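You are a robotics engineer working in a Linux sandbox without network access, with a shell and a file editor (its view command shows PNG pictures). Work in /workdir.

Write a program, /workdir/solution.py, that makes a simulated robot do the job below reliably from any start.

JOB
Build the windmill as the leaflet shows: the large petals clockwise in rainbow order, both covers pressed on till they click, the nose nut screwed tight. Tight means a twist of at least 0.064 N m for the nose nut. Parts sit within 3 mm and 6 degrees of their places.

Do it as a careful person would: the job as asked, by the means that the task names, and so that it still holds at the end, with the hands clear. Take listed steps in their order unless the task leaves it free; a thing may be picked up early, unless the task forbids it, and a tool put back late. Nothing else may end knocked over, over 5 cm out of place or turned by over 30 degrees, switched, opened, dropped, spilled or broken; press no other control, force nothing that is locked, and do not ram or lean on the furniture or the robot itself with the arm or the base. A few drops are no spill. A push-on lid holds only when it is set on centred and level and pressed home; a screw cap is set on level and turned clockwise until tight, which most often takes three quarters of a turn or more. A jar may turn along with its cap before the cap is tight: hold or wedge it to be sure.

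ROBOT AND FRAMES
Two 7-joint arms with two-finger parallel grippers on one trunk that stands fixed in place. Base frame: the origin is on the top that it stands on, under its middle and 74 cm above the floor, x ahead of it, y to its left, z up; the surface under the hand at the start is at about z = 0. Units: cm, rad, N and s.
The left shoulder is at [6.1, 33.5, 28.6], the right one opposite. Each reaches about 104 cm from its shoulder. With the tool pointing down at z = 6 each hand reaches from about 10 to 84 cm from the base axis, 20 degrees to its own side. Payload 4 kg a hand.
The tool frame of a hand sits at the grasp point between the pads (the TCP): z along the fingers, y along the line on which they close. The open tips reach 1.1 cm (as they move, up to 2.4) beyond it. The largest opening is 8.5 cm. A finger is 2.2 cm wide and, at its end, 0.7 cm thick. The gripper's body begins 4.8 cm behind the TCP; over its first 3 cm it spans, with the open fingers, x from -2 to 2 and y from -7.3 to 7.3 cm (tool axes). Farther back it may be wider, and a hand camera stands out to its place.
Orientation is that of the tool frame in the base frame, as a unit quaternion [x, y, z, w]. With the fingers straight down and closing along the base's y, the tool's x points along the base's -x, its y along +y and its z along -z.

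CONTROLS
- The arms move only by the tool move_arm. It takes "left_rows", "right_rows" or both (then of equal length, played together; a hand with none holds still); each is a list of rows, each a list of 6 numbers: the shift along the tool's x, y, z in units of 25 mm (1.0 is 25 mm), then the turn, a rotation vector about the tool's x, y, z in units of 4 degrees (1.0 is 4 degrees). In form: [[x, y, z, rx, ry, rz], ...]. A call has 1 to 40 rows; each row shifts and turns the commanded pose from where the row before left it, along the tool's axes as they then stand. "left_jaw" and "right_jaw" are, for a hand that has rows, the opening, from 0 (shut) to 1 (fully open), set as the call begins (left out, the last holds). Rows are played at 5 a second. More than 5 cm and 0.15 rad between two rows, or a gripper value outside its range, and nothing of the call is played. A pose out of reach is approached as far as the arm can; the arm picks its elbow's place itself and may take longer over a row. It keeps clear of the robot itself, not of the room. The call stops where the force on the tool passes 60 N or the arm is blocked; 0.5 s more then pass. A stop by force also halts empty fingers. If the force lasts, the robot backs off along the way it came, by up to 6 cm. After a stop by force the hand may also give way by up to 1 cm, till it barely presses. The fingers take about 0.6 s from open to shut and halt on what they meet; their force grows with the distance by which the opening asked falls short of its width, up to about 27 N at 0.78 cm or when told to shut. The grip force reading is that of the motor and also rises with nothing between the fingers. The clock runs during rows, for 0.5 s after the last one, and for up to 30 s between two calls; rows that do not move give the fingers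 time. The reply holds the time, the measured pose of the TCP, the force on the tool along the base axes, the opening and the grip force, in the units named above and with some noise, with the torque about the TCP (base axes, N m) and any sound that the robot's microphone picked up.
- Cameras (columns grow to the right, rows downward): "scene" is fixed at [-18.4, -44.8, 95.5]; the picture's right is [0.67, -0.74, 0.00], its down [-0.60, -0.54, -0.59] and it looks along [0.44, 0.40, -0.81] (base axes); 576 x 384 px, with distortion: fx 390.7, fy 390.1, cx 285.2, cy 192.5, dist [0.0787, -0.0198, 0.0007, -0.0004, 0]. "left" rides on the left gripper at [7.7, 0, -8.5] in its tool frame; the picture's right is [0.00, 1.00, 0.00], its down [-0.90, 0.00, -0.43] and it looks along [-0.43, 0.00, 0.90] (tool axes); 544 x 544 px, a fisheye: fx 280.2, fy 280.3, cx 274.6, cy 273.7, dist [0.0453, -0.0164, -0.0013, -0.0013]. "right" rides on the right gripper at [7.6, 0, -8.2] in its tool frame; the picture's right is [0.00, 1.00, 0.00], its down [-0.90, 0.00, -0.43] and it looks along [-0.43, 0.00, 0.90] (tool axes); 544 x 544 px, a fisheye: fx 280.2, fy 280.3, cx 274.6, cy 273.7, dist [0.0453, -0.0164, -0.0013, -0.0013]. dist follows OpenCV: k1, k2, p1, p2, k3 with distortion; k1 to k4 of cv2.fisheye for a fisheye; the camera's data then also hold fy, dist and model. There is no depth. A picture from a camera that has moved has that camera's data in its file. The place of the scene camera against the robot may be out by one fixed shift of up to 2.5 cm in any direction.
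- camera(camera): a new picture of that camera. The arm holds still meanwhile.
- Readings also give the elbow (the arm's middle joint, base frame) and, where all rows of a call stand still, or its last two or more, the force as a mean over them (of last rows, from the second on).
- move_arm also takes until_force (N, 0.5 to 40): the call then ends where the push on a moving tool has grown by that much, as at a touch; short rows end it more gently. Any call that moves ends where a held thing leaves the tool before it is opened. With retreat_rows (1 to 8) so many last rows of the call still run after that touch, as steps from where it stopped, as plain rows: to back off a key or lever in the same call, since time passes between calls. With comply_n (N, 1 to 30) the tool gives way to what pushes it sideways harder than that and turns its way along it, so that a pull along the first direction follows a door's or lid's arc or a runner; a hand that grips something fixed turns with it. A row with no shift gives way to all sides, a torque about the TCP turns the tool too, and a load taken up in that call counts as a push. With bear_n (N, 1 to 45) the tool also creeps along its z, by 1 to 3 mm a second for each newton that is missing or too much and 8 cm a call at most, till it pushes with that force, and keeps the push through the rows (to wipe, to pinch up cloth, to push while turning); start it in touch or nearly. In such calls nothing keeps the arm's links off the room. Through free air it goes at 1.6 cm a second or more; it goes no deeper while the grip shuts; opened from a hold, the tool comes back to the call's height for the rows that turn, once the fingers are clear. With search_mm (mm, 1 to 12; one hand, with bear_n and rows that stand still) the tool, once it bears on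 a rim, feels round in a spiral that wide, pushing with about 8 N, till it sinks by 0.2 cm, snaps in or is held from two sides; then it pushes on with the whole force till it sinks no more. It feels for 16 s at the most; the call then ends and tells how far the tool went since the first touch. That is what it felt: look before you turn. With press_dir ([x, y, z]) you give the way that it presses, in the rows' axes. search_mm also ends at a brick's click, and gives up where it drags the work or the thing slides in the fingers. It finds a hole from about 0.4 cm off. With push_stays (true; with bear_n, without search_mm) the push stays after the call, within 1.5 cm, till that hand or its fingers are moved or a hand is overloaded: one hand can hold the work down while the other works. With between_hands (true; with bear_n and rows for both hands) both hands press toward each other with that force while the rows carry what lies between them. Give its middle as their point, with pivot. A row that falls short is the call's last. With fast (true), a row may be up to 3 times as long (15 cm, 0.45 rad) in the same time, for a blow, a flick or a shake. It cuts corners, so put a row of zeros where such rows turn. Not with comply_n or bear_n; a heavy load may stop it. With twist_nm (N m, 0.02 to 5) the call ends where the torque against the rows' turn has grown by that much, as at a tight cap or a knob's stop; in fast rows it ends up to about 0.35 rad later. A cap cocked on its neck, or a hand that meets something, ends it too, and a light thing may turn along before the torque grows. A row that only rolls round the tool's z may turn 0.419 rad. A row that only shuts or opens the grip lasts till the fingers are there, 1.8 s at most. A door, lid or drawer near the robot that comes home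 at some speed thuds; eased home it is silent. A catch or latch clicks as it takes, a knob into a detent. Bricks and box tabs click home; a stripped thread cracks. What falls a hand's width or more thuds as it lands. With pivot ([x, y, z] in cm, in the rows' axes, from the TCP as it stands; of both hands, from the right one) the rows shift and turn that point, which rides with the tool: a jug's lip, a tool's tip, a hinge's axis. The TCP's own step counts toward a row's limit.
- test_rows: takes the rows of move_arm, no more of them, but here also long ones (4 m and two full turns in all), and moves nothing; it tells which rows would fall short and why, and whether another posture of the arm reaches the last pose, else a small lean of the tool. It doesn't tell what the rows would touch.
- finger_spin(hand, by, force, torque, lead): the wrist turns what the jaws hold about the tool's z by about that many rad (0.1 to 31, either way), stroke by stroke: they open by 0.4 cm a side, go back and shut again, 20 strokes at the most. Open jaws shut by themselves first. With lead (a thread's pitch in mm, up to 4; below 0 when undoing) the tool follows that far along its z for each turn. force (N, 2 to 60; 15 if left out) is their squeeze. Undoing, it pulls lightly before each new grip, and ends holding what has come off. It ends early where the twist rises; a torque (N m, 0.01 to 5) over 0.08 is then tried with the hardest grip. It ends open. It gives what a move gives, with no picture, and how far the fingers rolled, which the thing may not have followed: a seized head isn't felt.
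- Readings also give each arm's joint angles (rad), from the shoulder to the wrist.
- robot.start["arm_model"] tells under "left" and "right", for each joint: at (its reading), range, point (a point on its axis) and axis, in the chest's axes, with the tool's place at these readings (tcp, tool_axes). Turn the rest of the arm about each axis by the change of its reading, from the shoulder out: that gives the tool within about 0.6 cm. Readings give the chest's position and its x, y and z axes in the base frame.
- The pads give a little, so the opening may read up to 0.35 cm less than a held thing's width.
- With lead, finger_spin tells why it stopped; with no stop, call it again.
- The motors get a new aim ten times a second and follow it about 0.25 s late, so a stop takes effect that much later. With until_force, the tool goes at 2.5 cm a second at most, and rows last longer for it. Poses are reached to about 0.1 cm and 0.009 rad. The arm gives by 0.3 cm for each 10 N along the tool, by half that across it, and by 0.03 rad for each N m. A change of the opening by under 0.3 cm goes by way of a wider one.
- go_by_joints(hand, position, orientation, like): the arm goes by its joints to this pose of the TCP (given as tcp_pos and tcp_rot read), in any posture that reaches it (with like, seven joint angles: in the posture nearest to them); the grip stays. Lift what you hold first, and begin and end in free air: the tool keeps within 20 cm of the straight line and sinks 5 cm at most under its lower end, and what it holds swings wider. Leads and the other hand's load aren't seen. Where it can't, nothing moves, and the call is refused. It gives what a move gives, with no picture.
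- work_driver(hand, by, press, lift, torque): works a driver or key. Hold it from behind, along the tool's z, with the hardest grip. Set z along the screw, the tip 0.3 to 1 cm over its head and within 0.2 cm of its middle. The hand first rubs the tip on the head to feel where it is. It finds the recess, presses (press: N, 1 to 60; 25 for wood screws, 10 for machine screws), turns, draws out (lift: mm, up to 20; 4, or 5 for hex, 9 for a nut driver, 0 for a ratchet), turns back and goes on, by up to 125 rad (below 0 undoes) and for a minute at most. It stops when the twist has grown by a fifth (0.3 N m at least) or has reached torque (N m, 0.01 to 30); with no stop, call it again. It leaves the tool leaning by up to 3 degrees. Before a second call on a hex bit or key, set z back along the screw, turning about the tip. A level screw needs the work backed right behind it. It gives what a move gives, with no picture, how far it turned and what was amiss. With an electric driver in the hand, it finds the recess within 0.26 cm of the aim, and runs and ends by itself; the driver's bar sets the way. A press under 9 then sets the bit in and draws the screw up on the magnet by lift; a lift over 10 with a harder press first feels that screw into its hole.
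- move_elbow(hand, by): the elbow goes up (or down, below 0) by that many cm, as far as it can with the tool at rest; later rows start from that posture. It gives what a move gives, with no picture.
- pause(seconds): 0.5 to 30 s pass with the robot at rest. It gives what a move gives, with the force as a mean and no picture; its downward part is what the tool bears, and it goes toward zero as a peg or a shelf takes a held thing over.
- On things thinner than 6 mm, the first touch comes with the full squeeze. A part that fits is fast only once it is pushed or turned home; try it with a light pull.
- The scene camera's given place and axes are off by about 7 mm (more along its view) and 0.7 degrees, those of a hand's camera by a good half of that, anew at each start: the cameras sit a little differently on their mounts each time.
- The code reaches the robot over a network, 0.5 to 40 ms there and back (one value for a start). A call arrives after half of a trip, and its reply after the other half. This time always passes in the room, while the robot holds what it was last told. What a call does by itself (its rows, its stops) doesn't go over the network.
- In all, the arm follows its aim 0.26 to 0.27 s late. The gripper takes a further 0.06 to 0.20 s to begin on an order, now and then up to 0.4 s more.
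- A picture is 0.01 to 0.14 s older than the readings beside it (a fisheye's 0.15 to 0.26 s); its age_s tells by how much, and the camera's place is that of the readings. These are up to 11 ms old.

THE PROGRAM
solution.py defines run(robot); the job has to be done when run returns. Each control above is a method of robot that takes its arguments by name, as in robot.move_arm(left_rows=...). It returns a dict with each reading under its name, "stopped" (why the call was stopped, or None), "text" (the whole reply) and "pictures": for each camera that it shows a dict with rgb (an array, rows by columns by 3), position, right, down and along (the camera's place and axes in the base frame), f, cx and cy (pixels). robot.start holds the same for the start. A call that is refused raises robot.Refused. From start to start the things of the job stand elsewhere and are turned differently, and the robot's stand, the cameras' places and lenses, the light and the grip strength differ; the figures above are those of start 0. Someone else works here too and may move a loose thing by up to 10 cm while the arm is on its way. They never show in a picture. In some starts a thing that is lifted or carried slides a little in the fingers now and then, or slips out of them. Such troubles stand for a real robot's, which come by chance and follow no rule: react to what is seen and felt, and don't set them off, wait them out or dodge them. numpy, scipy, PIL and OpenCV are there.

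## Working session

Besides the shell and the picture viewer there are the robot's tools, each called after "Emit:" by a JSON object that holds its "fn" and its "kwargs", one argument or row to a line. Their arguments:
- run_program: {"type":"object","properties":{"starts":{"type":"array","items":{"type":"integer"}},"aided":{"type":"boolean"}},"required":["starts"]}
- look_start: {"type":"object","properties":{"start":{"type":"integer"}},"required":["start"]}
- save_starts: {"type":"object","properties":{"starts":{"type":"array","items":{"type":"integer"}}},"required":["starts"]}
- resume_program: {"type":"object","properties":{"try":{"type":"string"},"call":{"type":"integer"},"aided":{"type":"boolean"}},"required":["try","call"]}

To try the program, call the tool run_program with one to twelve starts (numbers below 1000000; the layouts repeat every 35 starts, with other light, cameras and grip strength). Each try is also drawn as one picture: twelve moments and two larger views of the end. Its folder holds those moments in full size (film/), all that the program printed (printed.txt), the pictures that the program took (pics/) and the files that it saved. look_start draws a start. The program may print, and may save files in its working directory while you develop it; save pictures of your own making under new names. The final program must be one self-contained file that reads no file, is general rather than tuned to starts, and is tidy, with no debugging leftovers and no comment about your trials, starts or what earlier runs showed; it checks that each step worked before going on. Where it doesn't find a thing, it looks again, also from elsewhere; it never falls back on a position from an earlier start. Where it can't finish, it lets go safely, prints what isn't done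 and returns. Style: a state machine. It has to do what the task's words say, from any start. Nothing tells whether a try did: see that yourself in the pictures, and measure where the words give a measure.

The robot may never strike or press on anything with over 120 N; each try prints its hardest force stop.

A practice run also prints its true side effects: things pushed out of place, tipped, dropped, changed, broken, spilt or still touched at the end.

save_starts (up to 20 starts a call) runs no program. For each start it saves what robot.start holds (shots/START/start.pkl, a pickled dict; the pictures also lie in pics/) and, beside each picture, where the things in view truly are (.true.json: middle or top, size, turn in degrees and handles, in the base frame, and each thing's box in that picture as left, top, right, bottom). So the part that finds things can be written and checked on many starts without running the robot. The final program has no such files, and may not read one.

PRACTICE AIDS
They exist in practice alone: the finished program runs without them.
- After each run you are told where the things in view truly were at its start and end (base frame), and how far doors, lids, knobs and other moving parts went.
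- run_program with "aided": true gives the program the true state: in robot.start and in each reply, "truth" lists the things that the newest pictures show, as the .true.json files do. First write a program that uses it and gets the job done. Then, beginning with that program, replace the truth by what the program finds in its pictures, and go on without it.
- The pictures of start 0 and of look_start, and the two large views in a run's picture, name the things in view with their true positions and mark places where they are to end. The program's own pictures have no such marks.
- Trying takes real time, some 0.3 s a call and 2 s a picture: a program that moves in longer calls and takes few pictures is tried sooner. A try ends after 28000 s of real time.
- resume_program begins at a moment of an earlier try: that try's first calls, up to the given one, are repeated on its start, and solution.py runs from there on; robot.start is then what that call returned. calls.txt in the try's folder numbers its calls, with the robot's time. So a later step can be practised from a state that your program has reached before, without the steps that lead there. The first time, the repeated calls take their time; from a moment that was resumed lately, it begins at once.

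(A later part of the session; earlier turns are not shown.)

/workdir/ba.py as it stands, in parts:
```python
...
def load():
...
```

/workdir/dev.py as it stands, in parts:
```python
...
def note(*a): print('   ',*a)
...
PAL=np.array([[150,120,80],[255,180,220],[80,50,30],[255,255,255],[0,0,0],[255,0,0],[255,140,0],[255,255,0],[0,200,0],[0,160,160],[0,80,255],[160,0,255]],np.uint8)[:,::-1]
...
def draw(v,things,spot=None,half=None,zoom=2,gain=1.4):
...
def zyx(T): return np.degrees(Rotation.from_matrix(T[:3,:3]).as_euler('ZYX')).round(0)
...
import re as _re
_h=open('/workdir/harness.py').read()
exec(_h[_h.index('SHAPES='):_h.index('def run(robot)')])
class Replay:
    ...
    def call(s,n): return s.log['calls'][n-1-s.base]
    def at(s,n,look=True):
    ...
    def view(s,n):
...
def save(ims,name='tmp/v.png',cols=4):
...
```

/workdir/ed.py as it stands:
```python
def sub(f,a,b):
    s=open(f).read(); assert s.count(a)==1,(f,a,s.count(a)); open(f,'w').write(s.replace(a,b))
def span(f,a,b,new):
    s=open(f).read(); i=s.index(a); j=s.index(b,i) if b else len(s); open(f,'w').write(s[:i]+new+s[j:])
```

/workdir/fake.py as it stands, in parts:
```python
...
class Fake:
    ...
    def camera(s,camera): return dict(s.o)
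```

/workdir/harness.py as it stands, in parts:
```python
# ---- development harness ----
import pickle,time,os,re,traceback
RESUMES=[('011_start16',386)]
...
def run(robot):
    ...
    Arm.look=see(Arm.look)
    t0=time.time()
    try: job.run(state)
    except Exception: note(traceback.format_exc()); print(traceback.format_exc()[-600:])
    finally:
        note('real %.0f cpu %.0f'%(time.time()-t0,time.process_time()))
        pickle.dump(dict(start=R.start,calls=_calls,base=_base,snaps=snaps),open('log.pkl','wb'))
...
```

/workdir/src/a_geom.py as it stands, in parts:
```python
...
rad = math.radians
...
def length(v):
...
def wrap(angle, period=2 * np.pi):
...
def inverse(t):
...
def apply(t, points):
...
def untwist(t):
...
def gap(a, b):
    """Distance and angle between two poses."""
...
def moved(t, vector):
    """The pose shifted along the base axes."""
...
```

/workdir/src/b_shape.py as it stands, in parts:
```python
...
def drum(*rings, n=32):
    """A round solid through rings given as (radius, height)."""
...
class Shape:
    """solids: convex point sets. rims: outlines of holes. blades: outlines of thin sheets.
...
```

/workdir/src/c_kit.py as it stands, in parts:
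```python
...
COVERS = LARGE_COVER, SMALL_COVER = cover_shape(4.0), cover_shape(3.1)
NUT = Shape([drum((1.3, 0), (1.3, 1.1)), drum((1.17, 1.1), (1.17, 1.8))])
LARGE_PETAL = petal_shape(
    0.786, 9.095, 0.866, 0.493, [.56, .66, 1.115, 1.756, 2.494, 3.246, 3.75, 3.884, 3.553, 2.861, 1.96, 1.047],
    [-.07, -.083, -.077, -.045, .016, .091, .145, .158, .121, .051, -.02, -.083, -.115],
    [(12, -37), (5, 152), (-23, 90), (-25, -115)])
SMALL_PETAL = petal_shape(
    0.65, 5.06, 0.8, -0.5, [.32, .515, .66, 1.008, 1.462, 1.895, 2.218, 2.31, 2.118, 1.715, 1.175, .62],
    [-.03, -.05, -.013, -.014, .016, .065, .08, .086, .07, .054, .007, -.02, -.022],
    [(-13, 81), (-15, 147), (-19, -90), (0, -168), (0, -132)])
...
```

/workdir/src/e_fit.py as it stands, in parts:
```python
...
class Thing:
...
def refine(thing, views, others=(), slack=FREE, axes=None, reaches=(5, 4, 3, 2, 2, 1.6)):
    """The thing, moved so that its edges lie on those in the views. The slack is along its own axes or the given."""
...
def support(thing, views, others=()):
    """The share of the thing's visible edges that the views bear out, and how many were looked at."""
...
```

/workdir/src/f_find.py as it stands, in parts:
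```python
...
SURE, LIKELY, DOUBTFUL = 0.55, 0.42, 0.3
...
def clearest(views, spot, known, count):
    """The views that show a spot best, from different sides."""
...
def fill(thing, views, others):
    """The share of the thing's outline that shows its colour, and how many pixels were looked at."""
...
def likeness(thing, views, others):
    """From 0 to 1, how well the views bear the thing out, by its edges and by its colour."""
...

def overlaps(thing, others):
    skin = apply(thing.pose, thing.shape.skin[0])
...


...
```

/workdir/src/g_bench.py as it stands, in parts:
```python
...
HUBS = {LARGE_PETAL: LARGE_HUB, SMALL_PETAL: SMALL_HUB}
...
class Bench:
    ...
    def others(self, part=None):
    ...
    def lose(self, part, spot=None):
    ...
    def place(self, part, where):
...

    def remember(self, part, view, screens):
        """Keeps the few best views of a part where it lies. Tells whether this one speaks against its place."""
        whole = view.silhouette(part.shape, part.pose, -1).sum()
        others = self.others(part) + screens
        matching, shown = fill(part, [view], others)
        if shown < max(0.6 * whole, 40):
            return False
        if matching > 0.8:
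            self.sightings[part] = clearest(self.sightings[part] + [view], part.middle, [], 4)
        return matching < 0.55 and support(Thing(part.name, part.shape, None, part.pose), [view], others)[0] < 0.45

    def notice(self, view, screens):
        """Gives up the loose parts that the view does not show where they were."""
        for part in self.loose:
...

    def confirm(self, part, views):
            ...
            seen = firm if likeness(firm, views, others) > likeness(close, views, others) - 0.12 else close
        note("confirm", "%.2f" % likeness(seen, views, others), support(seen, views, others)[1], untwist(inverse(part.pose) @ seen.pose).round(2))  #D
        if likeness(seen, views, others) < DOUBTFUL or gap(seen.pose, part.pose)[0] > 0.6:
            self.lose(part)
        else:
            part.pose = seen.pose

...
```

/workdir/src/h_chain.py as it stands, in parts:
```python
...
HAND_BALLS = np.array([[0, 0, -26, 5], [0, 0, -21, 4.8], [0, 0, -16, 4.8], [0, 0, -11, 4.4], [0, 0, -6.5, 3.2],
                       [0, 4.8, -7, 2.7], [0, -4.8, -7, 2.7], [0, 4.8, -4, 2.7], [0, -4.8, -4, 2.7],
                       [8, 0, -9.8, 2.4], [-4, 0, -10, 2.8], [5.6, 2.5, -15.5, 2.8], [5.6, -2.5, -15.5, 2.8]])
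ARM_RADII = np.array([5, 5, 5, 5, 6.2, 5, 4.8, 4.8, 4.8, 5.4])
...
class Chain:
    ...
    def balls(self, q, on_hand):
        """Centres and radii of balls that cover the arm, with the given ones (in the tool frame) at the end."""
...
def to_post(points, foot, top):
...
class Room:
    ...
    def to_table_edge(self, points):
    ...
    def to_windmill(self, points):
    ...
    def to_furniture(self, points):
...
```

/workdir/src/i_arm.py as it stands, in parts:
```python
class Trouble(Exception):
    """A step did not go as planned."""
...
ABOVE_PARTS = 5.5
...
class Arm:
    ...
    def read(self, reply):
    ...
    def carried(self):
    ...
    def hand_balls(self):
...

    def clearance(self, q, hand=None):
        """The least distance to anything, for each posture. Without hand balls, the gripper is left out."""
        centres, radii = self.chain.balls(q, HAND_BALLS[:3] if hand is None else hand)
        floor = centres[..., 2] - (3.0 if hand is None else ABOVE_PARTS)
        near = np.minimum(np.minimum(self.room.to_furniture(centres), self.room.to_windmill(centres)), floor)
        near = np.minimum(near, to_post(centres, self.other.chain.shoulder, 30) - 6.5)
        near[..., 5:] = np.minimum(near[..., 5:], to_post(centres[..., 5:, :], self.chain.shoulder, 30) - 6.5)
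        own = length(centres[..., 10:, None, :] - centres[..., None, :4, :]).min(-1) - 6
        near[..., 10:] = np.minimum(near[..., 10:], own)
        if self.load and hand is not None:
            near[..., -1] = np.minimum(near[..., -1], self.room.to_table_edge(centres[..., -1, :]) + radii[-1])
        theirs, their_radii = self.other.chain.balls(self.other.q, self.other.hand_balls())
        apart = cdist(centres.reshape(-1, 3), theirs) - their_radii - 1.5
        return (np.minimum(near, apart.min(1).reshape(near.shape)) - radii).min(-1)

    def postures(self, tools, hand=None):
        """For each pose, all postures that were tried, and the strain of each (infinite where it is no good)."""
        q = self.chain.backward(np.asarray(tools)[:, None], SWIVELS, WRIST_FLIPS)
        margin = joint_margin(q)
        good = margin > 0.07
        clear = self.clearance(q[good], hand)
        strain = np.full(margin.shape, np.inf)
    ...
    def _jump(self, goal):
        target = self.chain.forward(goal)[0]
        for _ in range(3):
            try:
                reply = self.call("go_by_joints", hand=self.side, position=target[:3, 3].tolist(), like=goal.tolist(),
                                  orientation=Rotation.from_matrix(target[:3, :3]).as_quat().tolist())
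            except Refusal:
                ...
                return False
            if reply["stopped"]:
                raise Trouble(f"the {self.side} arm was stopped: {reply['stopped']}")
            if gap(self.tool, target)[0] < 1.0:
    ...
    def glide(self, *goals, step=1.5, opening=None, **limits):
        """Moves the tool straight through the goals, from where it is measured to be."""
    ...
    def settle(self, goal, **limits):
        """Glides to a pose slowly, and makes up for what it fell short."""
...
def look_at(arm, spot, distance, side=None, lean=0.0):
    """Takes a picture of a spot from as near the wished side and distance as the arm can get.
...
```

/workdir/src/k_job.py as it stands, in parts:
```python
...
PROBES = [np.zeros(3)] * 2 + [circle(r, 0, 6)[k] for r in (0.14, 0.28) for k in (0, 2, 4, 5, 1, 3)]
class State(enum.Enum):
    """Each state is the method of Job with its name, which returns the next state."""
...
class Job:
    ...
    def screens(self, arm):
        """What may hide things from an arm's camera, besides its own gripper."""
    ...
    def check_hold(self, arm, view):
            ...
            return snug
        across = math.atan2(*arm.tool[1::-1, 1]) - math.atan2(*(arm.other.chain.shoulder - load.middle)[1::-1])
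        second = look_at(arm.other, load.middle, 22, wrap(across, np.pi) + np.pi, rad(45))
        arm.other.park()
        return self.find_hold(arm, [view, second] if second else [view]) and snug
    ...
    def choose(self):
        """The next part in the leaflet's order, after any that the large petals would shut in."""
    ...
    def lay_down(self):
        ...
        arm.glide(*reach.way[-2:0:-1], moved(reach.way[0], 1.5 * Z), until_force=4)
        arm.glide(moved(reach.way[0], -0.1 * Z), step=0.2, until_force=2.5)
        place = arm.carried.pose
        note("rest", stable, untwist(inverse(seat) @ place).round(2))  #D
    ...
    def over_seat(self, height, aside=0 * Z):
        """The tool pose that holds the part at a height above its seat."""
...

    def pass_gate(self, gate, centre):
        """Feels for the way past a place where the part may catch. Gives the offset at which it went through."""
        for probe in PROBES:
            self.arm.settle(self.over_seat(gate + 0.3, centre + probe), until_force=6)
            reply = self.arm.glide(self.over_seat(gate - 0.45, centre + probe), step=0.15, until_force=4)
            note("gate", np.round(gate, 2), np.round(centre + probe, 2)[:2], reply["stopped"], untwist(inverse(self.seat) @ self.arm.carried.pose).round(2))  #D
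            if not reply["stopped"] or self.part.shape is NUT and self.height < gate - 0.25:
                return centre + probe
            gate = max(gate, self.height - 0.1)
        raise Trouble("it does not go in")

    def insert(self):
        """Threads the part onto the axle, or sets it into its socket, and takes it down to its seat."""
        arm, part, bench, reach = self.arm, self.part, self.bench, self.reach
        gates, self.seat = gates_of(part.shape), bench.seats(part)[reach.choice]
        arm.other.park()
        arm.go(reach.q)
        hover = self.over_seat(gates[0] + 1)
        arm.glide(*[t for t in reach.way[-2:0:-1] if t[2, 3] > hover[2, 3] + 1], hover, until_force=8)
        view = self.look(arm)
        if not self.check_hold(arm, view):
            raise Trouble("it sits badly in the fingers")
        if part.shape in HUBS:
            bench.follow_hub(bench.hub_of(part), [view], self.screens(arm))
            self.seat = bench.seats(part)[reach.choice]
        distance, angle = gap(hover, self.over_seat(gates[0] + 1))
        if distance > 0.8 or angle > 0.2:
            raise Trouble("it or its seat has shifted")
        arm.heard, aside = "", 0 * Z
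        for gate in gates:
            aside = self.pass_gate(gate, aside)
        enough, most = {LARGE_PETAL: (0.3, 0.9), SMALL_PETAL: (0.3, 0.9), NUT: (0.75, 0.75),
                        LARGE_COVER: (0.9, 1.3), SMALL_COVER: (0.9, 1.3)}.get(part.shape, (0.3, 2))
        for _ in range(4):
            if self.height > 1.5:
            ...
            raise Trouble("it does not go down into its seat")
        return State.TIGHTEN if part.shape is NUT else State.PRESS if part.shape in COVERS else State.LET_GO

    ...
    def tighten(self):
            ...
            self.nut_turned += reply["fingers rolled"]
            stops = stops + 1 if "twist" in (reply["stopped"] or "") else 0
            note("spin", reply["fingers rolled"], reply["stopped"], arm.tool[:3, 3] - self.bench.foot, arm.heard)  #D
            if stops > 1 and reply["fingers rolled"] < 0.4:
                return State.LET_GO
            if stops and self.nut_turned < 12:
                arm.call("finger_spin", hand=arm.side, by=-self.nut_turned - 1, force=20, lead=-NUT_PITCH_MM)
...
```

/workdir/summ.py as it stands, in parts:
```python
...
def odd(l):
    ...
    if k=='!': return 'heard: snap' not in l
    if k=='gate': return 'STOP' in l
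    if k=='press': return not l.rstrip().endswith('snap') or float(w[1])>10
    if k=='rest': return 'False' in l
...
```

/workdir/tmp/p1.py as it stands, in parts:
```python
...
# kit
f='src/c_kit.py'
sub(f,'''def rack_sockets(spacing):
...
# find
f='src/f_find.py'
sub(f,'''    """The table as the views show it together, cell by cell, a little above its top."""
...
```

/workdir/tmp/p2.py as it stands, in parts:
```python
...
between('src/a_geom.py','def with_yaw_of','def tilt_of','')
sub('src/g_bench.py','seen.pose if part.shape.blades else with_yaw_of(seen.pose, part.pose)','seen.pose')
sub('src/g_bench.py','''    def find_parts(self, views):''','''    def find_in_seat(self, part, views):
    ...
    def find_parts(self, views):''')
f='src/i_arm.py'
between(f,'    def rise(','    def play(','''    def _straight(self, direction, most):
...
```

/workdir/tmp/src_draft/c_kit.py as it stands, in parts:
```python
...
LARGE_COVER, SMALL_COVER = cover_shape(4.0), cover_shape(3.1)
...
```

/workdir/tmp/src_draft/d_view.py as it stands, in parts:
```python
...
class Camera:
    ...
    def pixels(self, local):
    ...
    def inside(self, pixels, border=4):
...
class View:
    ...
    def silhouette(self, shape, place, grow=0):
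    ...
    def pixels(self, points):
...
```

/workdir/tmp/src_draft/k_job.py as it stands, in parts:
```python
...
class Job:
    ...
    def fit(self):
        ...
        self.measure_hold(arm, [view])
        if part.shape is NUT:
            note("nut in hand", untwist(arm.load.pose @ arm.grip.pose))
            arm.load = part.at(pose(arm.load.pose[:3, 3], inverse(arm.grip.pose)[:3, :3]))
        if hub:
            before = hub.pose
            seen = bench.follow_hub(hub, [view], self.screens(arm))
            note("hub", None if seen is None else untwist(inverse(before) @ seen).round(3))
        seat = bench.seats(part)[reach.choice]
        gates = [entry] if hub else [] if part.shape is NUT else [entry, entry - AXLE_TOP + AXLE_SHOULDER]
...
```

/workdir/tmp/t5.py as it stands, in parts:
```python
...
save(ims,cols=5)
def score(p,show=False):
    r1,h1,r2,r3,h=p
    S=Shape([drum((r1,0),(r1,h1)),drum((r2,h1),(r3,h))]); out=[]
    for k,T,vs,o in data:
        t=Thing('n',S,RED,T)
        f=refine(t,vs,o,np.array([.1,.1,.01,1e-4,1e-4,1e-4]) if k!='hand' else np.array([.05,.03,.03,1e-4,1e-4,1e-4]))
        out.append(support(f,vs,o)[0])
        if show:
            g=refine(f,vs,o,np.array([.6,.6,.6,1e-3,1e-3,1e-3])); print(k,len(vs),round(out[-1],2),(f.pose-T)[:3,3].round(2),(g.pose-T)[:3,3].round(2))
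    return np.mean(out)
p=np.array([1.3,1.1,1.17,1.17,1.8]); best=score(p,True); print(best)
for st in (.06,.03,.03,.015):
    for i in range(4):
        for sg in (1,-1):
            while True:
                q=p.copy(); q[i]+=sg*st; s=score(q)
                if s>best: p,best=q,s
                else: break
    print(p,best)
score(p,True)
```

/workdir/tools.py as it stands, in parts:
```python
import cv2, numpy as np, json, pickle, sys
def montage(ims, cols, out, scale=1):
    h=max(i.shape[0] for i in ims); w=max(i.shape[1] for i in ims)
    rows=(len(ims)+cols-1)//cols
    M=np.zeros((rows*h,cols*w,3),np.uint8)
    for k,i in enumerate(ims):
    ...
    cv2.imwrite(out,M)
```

View /workdir/tmp/v.png

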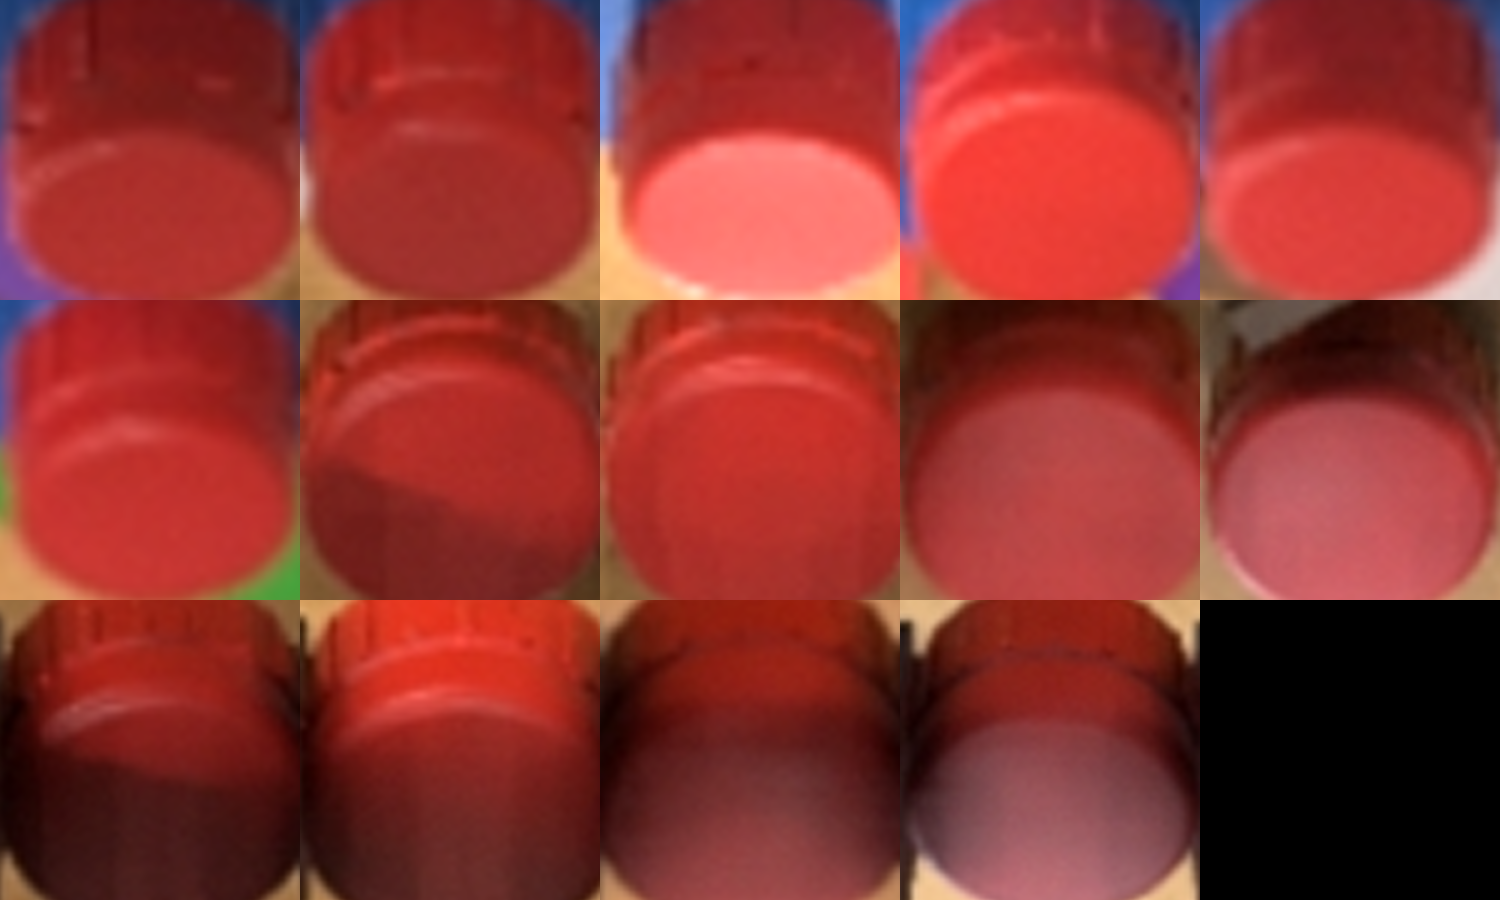

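```bash
cd /workdir && python3 - <<'E'
s=open('tmp/t5.py').read()
s=s[:s.index('ims=[]')]+'''
def score(p,show=False):
    r1,h1,r2,c,c2=p
    S=Shape([drum((r1,0),(r1,h1)),drum((r2,h1),(r2,1.8-c),(r2-c2,1.8))]); out=[]
    for k,T,vs,o in data:
        t=Thing('n',S,RED,T)
        f=refine(t,vs,o,np.array([.1,.1,.01,1e-4,1e-4,1e-4]) if k!='hand' else np.array([.05,.03,.03,1e-4,1e-4,1e-4]))
        out.append(support(f,vs,o)[0])
        if show:
            g=refine(f,vs,o,np.array([.6,.6,.6,1e-3,1e-3,1e-3])); print(k,len(vs),round(out[-1],2),support(f,vs,o)[1],(f.pose-T)[:3,3].round(2),(g.pose-T)[:3,3].round(2))
    return np.mean(out)
p=np.array([1.3,1.05,1.17,.1,.1]); best=score(p,True); print(best)
for st in (.03,.015):
    for i in range(4):
        for sg in (1,-1):
            while True:
                q=p.copy(); q[i]+=sg*st; q[4]=q[3]; s=score(q)
                if s>best: p,best=q,s
                else: break
    print(p,best)
score(p,True)
'''
open('tmp/t6.py','w').write(s)
E
OMP_NUM_THREADS=1 python3 tmp/t6.py
```

```text
seat 4 0.63 599 [ 0.01  0.   -0.01] [ 0.01  0.   -0.02]
seat 4 0.57 600 [-0.   -0.02 -0.01] [ 0.02 -0.02 -0.08]
seat 4 0.62 600 [-0.02  0.02 -0.01] [-0.02  0.02 -0.03]
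table 1 0.77 149 [-0.03 -0.01  0.  ] [-0.07 -0.01  0.08]
table 2 0.76 299 [-0.04  0.08  0.  ] [-0.1   0.07  0.14]
table 2 0.62 298 [-0.01 -0.04  0.  ] [0.05 0.   0.15]
table 2 0.52 286 [-0.01 -0.06  0.  ] [0.03 0.02 0.2 ]
hand 1 0.76 85 [0.06 0.   0.02] [0.05 0.   0.05]
hand 1 0.81 83 [0.07 0.07 0.03] [0.07 0.09 0.03]
hand 1 0.57 83 [-0.03 -0.02  0.01] [-0.1  -0.05 -0.08]
hand 1 0.7 85 [-0.   -0.05  0.03] [-0.   -0.07  0.  ]
0.6660520010348795
[1.3  1.02 1.17 0.1  0.1 ] 0.6713326200405932
[1.315 1.02  1.17  0.115 0.115] 0.6779875666008087
seat 4 0.63 593 [ 0.01  0.01 -0.  ] [ 0.01  0.01 -0.  ]
seat 4 0.59 594 [-0.   -0.01 -0.01] [ 0.02 -0.01 -0.05]
seat 4 0.62 593 [-0.01  0.02 -0.  ] [-0.01  0.02 -0.01]
table 1 0.78 149 [-0.01 -0.01  0.  ] [-0.04 -0.01  0.06]
table 2 0.78 296 [-0.02  0.08  0.  ] [-0.06  0.08  0.09]
table 2 0.63 296 [-0.02 -0.05  0.  ] [ 0.02 -0.02  0.11]
table 2 0.54 282 [-0.02 -0.07  0.  ] [ 0.   -0.02  0.12]
hand 1 0.76 85 [0.08 0.01 0.02] [0.08 0.01 0.03]
hand 1 0.81 82 [0.09 0.07 0.03] [0.1  0.1  0.02]
hand 1 0.59 83 [-0.04 -0.03  0.02] [-0.12 -0.06 -0.08]
hand 1 0.72 85 [-0.01 -0.06  0.03] [-0.02 -0.09 -0.  ]
```

```bash
cd /workdir && sed -n '/PLAN purple petal clearing/,/found purple/p' runs/014_start4/notes.txt | cut -c1-150; sed -n '/^\[41[0-9] /,/found large/p' runs/014_start4/notes.txt | cut -c1-150; cat > tmp/t7.py <<'E'
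exec(open('/workdir/dev.py').read())
ims=[]
for run,lo,hi,idx in (('014_start0',36,45,10),('014_start4',336,346,10)):
    rp=Replay(run)
    for n in [k for k in rp.shots if lo<=k<=hi]:
        job=rp.at(n); v=rp.view(n); p=job.bench.parts[idx]
        if p.pose is None: continue
        o=job.bench.others(p)+job.screens(job.arm)
        print(run,n,length(p.middle-v.eye),fill(p,[v],o),v.silhouette(p.shape,p.pose,-1).sum(),support(Thing('',p.shape,None,p.pose),[v],o))
        ims.append(draw(v,[p],p.middle,200,5,1.0))
        c=np.clip((v.pixels(p.middle)*5).astype(int),200,544*5-200); m=cv2.resize(PAL[v.colours],None,fx=5,fy=5,interpolation=0); ims.append(m[c[1]-200:c[1]+200,c[0]-200:c[0]+200])
save(ims,cols=4)
E
python3 tmp/t7.py
```

```text
[142 274] PLAN purple petal clearing left cost 4.8 w 1.17 dir [-0. -0. 1.] [20. 12. 1.]
[151 297] confirm 0.91 432 [-0.01 -0.07 0.04 -0. -0. -0.01]
[157 303] shut 1.24 of 1.17
[161 307] hold [0.76 0.11 0.03] False 1.24
[161 307] LAY_DOWN
[166 322] rest True [-0.16 -0.32 0.59 0. 0. 0. ]
[170 326] SEARCH
[181 352] found purple petal [ 58.798 -18.964 1.109] 0.68
[411 791] confirm 0.91 504 [-0.03 0.03 -0. -0. 0. -0.04]
[417 798] shut 2.23 of 2.36
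[421 802] hold [0.81 0.06 0.01] False 2.23
[421 802] INSERT
[422 806] ! go_by_joints ['heard: thud', 'stopped (left hand): the held thing left the tool; the commanded pose is now the measured one']
[422 806] TROUBLE it has slipped out of the fingers
[422 806] RECOVER
[422 806] SEARCH
[432 832] in seat? [0.01 0.01 0.01 0.01 0.01 0.01 0.01 0.01]
[432 832] found large cover [36.132 47.098 0.75 ] 0.0
014_start0 42 30.401082266383273 (np.float64(0.9419953596287703), np.int64(431)) 431 (np.float64(0.8247298660423614), 137)
014_start0 45 27.912823784766132 (np.float64(0.0), np.int64(142)) 230 (np.float64(0.23390327461671342), 32)
014_start4 339 55.57441577762885 (np.float64(0.7301587301587301), np.int64(189)) 402 (np.float64(0.6348280563956618), 159)
014_start4 343 31.34843534835742 (np.float64(0.6704805491990846), np.int64(437)) 437 (np.float64(0.665284403156982), 138)
014_start4 346 25.95194102559514 (np.float64(0.5455861070911722), np.int64(691)) 913 (np.float64(0.4163359080766408), 137)
```

View /workdir/tmp/v.png

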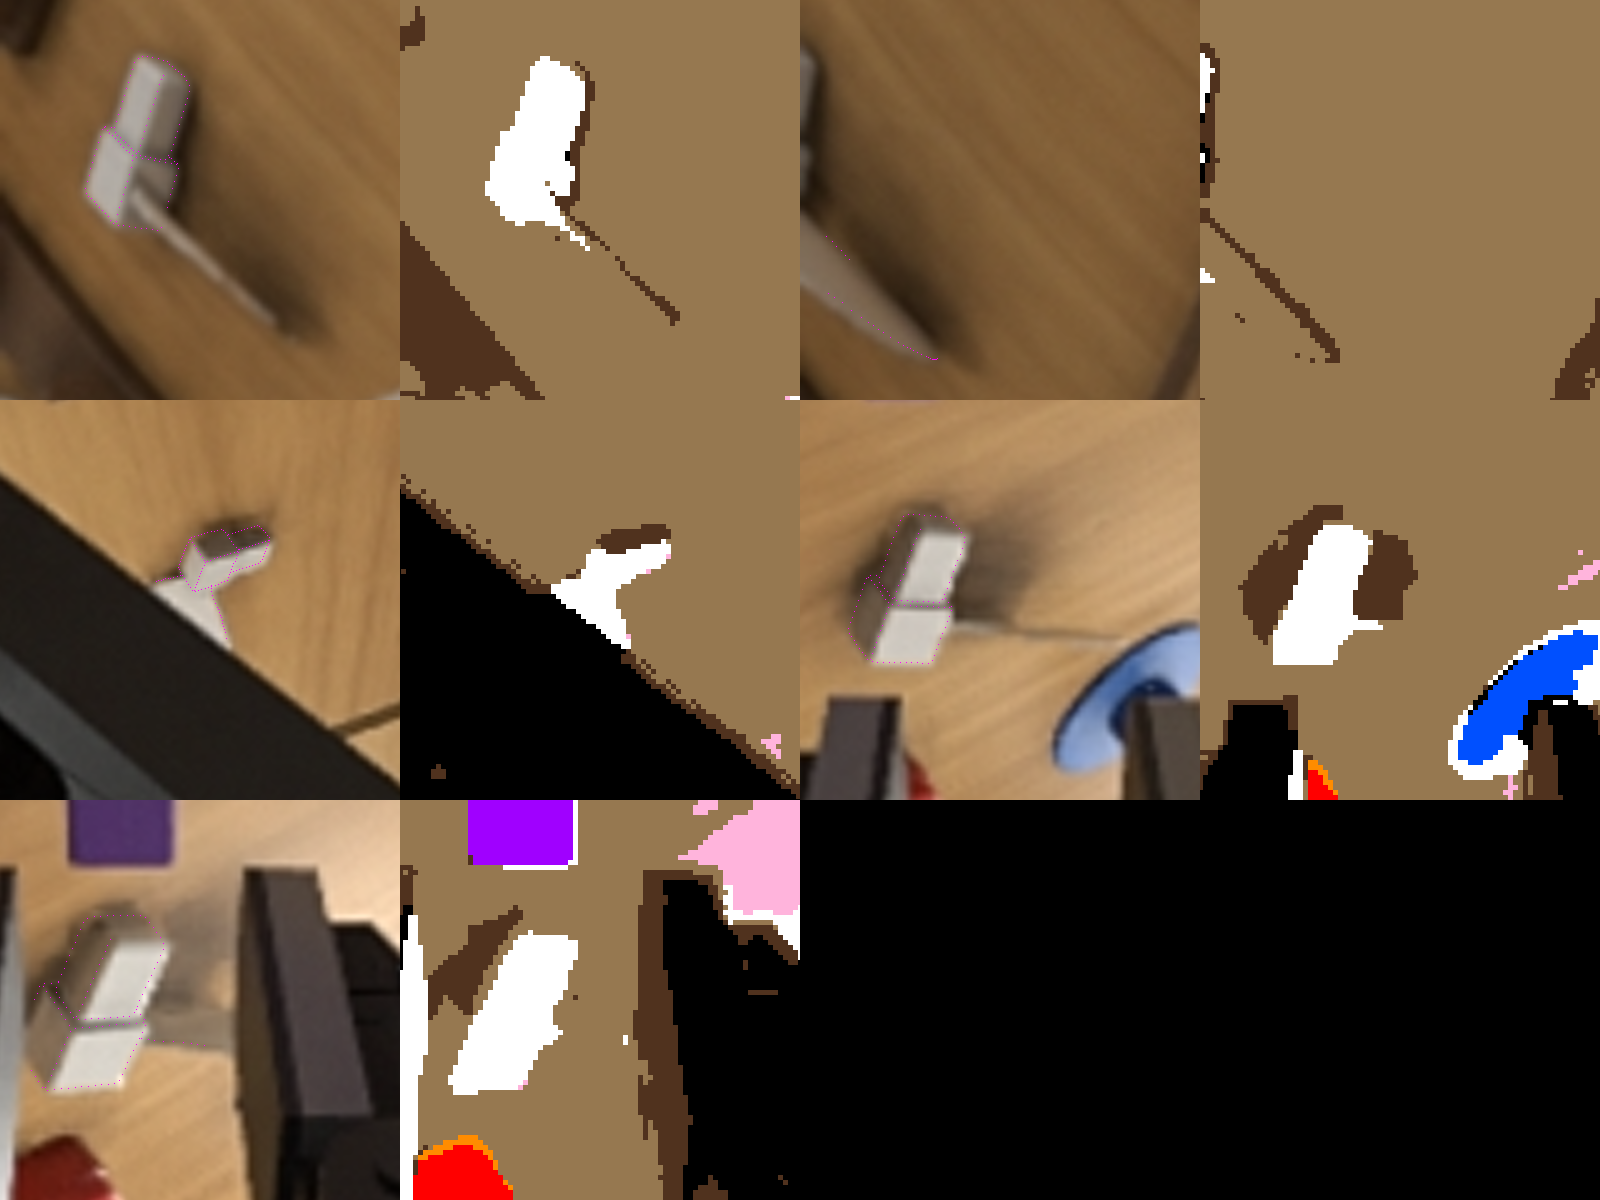

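```bash
cd /workdir && cat > tmp/p3.py <<'E'
from ed import *
sub('src/c_kit.py','NUT = Shape([drum((1.3, 0), (1.3, 1.1)), drum((1.17, 1.1), (1.17, 1.8))])','NUT = Shape([drum((1.3, 0), (1.3, 1.03)), drum((1.17, 1.03), (1.17, 1.69), (1.06, 1.8))])')
f='src/g_bench.py'
span(f,'    def remember(','    def notice(','''    def remember(self, part, view, screens):
        """Keeps the few best views of a part where it lies. Tells whether this one speaks against its place."""
        whole = view.silhouette(part.shape, part.pose, -1).sum()
        others = self.others(part) + screens
        matching, shown = fill(part, [view], others)
        framed = view.camera.inside(view.pixels(apply(part.pose, part.shape.corners))).all()
        if not framed or shown < max(0.6 * whole, 40):
            return False
        if matching > 0.8:
            self.sightings[part] = clearest(self.sightings[part] + [view], part.middle, [], 4)
        return matching < (0.35 if part.colour == WHITE else 0.55) and not is_outlined(part, [view], others)

''')
sub(f,'''        note("confirm", "%.2f" % likeness(seen, views, others), support(seen, views, others)[1], untwist(inverse(part.pose) @ seen.pose).round(2))  #D
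        if likeness(seen, views, others) < DOUBTFUL or gap(seen.pose, part.pose)[0] > 0.6:
            self.lose(part)
        else:
            part.pose = seen.pose''','''        note("confirm", "%.2f" % likeness(seen, views, others), support(seen, views, others)[1], "%.2f" % support(Thing("", part.shape, None, seen.pose), views, others)[0], untwist(inverse(part.pose) @ seen.pose).round(2))  #D
        shown = likeness(seen, views, others) > DOUBTFUL or is_outlined(seen, views, others)
        if shown and gap(seen.pose, part.pose)[0] < 0.6:
            part.pose = seen.pose
        else:
            self.lose(part)''')
sub('src/f_find.py','''def overlaps(''','''def is_outlined(thing, views, others):
    """Whether the views show the thing's edges, whatever its colour: in the shade, white takes on the wood's."""
    return support(Thing(thing.name, thing.shape, None, thing.pose), views, others)[0] > 0.45


def overlaps(''')
f='src/i_arm.py'
span(f,'    def clearance(','    def postures(','''    def clearance(self, q, hand=None):
        """The least distance to anything, for each posture.

        Without hand balls the gripper is at work, and is only kept from the robot's shoulders and its own arm."""
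        centres, radii = self.chain.balls(q, HAND_BALLS if hand is None else hand)
        on_hand, on_gripper = len(ARM_RADII), len(ARM_RADII) + 3
        theirs, their_radii = self.other.chain.balls(self.other.q, self.other.hand_balls())
        apart = (cdist(centres.reshape(-1, 3), theirs) - their_radii - 1.5).min(1).reshape(centres.shape[:-1])
        floor = centres[..., 2] - (3.0 if hand is None else ABOVE_PARTS)
        near = np.min([self.room.to_furniture(centres), self.room.to_windmill(centres), floor, apart], 0)
        if hand is None:
            near[..., on_gripper:] = np.inf
        elif self.load:
            near[..., -1] = np.minimum(near[..., -1], self.room.to_table_edge(centres[..., -1, :]) + radii[-1])
        near = np.minimum(near, to_post(centres, self.other.chain.shoulder, 30) - 6.5)
        near[..., 5:] = np.minimum(near[..., 5:], to_post(centres[..., 5:, :], self.chain.shoulder, 30) - 6.5)
        own = length(centres[..., on_hand:, None, :] - centres[..., None, :4, :]).min(-1) - 6
        near[..., on_hand:] = np.minimum(near[..., on_hand:], own)
        return (near - radii).min(-1)

''')
sub(f,'''            if reply["stopped"]:
                raise Trouble(f"the {self.side} arm was stopped: {reply['stopped']}")''','''            if reply["stopped"] and "left the tool" not in reply["stopped"]:
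                raise Trouble(f"the {self.side} arm was stopped: {reply['stopped']}")''')
f='src/k_job.py'
sub(f,'''        across = math.atan2(*arm.tool[1::-1, 1]) - math.atan2(*(arm.other.chain.shoulder - load.middle)[1::-1])
        second = look_at(arm.other, load.middle, 22, wrap(across, np.pi) + np.pi, rad(45))
''','''        back = arm.other.chain.shoulder - load.middle
        past_finger = 0.8 * arm.tool[:3, 0] - np.sign(back @ arm.tool[:3, 1]) * arm.tool[:3, 1]
        side = math.atan2(*past_finger[1::-1]) - math.atan2(*back[1::-1])
        second = look_at(arm.other, load.middle, 22, side, rad(45))
''')
sub(f,'''        arm.glide(moved(reach.way[0], -0.1 * Z), step=0.2, until_force=2.5)
''','''        for _ in range(3):
            if arm.tool[2, 3] > reach.way[0][2, 3] + 0.2:
                arm.glide(moved(reach.way[0], -0.1 * Z), step=0.2, until_force=2.5)
''')
span(f,'    def pass_gate(','    def insert(','''    def pass_gate(self, gate, centre):
        """Feels for the way past a place where the part may catch. Gives the offset at which it went through."""
        for probe in PROBES:
            self.arm.settle(self.over_seat(gate + 0.3, centre + probe), until_force=6)
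            reply = self.arm.glide(self.over_seat(gate - 0.45, centre + probe), step=0.15, until_force=4)
            note("gate", np.round(gate, 2), np.round(centre + probe, 2)[:2], reply["stopped"], untwist(inverse(self.seat) @ self.arm.carried.pose).round(2))  #D
            if not reply["stopped"]:
                return centre + probe
            gate = max(gate, self.height - 0.1)
        raise Trouble("it does not go in")

    def find_thread(self, gate):
        """Sets the nut on the thread, which is so when it sinks below where its underside meets the axle's tip."""
        arm, tip = self.arm, None
        for probe in [0.7 * arm.tool[:3, 1]] + PROBES:
            arm.settle(self.over_seat(gate + 0.4, probe), until_force=6)
            reply = arm.glide(self.over_seat(gate - 1.1, probe), step=0.15, until_force=4)
            note("thread", probe.round(2)[:2], reply["stopped"], untwist(inverse(self.seat) @ arm.carried.pose).round(2))  #D
            if not reply["stopped"]:
                break
            if tip is not None and self.height < tip - 0.25:
                return
            tip = self.height if tip is None else tip
            arm.glide(moved(arm.tool, 0.5 * Z))
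        raise Trouble("it does not go onto the thread")

''')
sub(f,'''        arm.heard, aside = "", 0 * Z
        for gate in gates:
            aside = self.pass_gate(gate, aside)
        enough, most = {LARGE_PETAL: (0.3, 0.9), SMALL_PETAL: (0.3, 0.9), NUT: (0.75, 0.75),
                        LARGE_COVER: (0.9, 1.3), SMALL_COVER: (0.9, 1.3)}.get(part.shape, (0.3, 2))
''','''        if part.shape is NUT:
            self.find_thread(gates[0])
            return State.TIGHTEN
        arm.heard, aside = "", 0 * Z
        for gate in gates:
            aside = self.pass_gate(gate, aside)
        enough, most = (0.3, 0.9) if part.shape in HUBS else (0.9, 1.3) if part.shape in COVERS else (0.3, 2)
''')
sub(f,'return State.TIGHTEN if part.shape is NUT else State.PRESS if part.shape in COVERS else State.LET_GO','return State.PRESS if part.shape in COVERS else State.LET_GO')
sub(f,'''            stops = stops + 1 if "twist" in (reply["stopped"] or "") else 0
''','''            stops = stops + 1 if "twist" in (reply["stopped"] or "") else 0
            if "nothing" in (reply["stopped"] or ""):
                self.nut_turned = 0
                raise Trouble("it has come off the axle")
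''')
f='harness.py'
sub(f,"note('real %.0f cpu %.0f'%(time.time()-t0,time.process_time()))","note('real %.0f cpu %.0f MB %d'%(time.time()-t0,time.process_time(),resource.getrusage(0).ru_maxrss/1000))")
sub(f,"import pickle,","import resource,pickle,")
sub(f,"    t0=time.time()\n","    EXPERIMENT(job)\n    t0=time.time()\n")
s=open(f).read()+'''def EXPERIMENT(job):
    inner=job.tighten
    def tighten():
        st=inner(); a=job.arm
        for tq in (.1,.12,.15,.2,.25,.3,.4,.5):
            r=a.call("finger_spin",hand=a.side,by=1.5,force=20,torque=tq,lead=.8); note('X',tq,r['fingers rolled'],r['stopped'],r.get('heard'))
            if r.get('heard'): break
        return st
    job.tighten=tighten
'''
open(f,'w').write(s)
sub('summ.py',"    if k=='gate': return 'STOP' in l","    if k=='gate': return 'STOP' in l\n    if k=='thread': return True")
E
PYTHONPATH=. python3 tmp/p3.py && python3 build.py harness.py && cat > tmp/t8.py <<'E'
exec(open('/workdir/dev.py').read())
rp=Replay('014_start0')
k=max(k for k in rp.log['snaps'] if 0<k<675); job=rp.at(k,False); t=time.time(); print(k,job.choose(),time.time()-t, zyx(job.reach.way[0]))
E
python3 tmp/t8.py
```

```text
2550 lines
    PLAN nose nut  right cost 1.7 w 2.6 dir [-0. -0.  1.] [14. 20.  1.]
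667 State.PICK 2.109015941619873 [ -12.    0. -180.]
```

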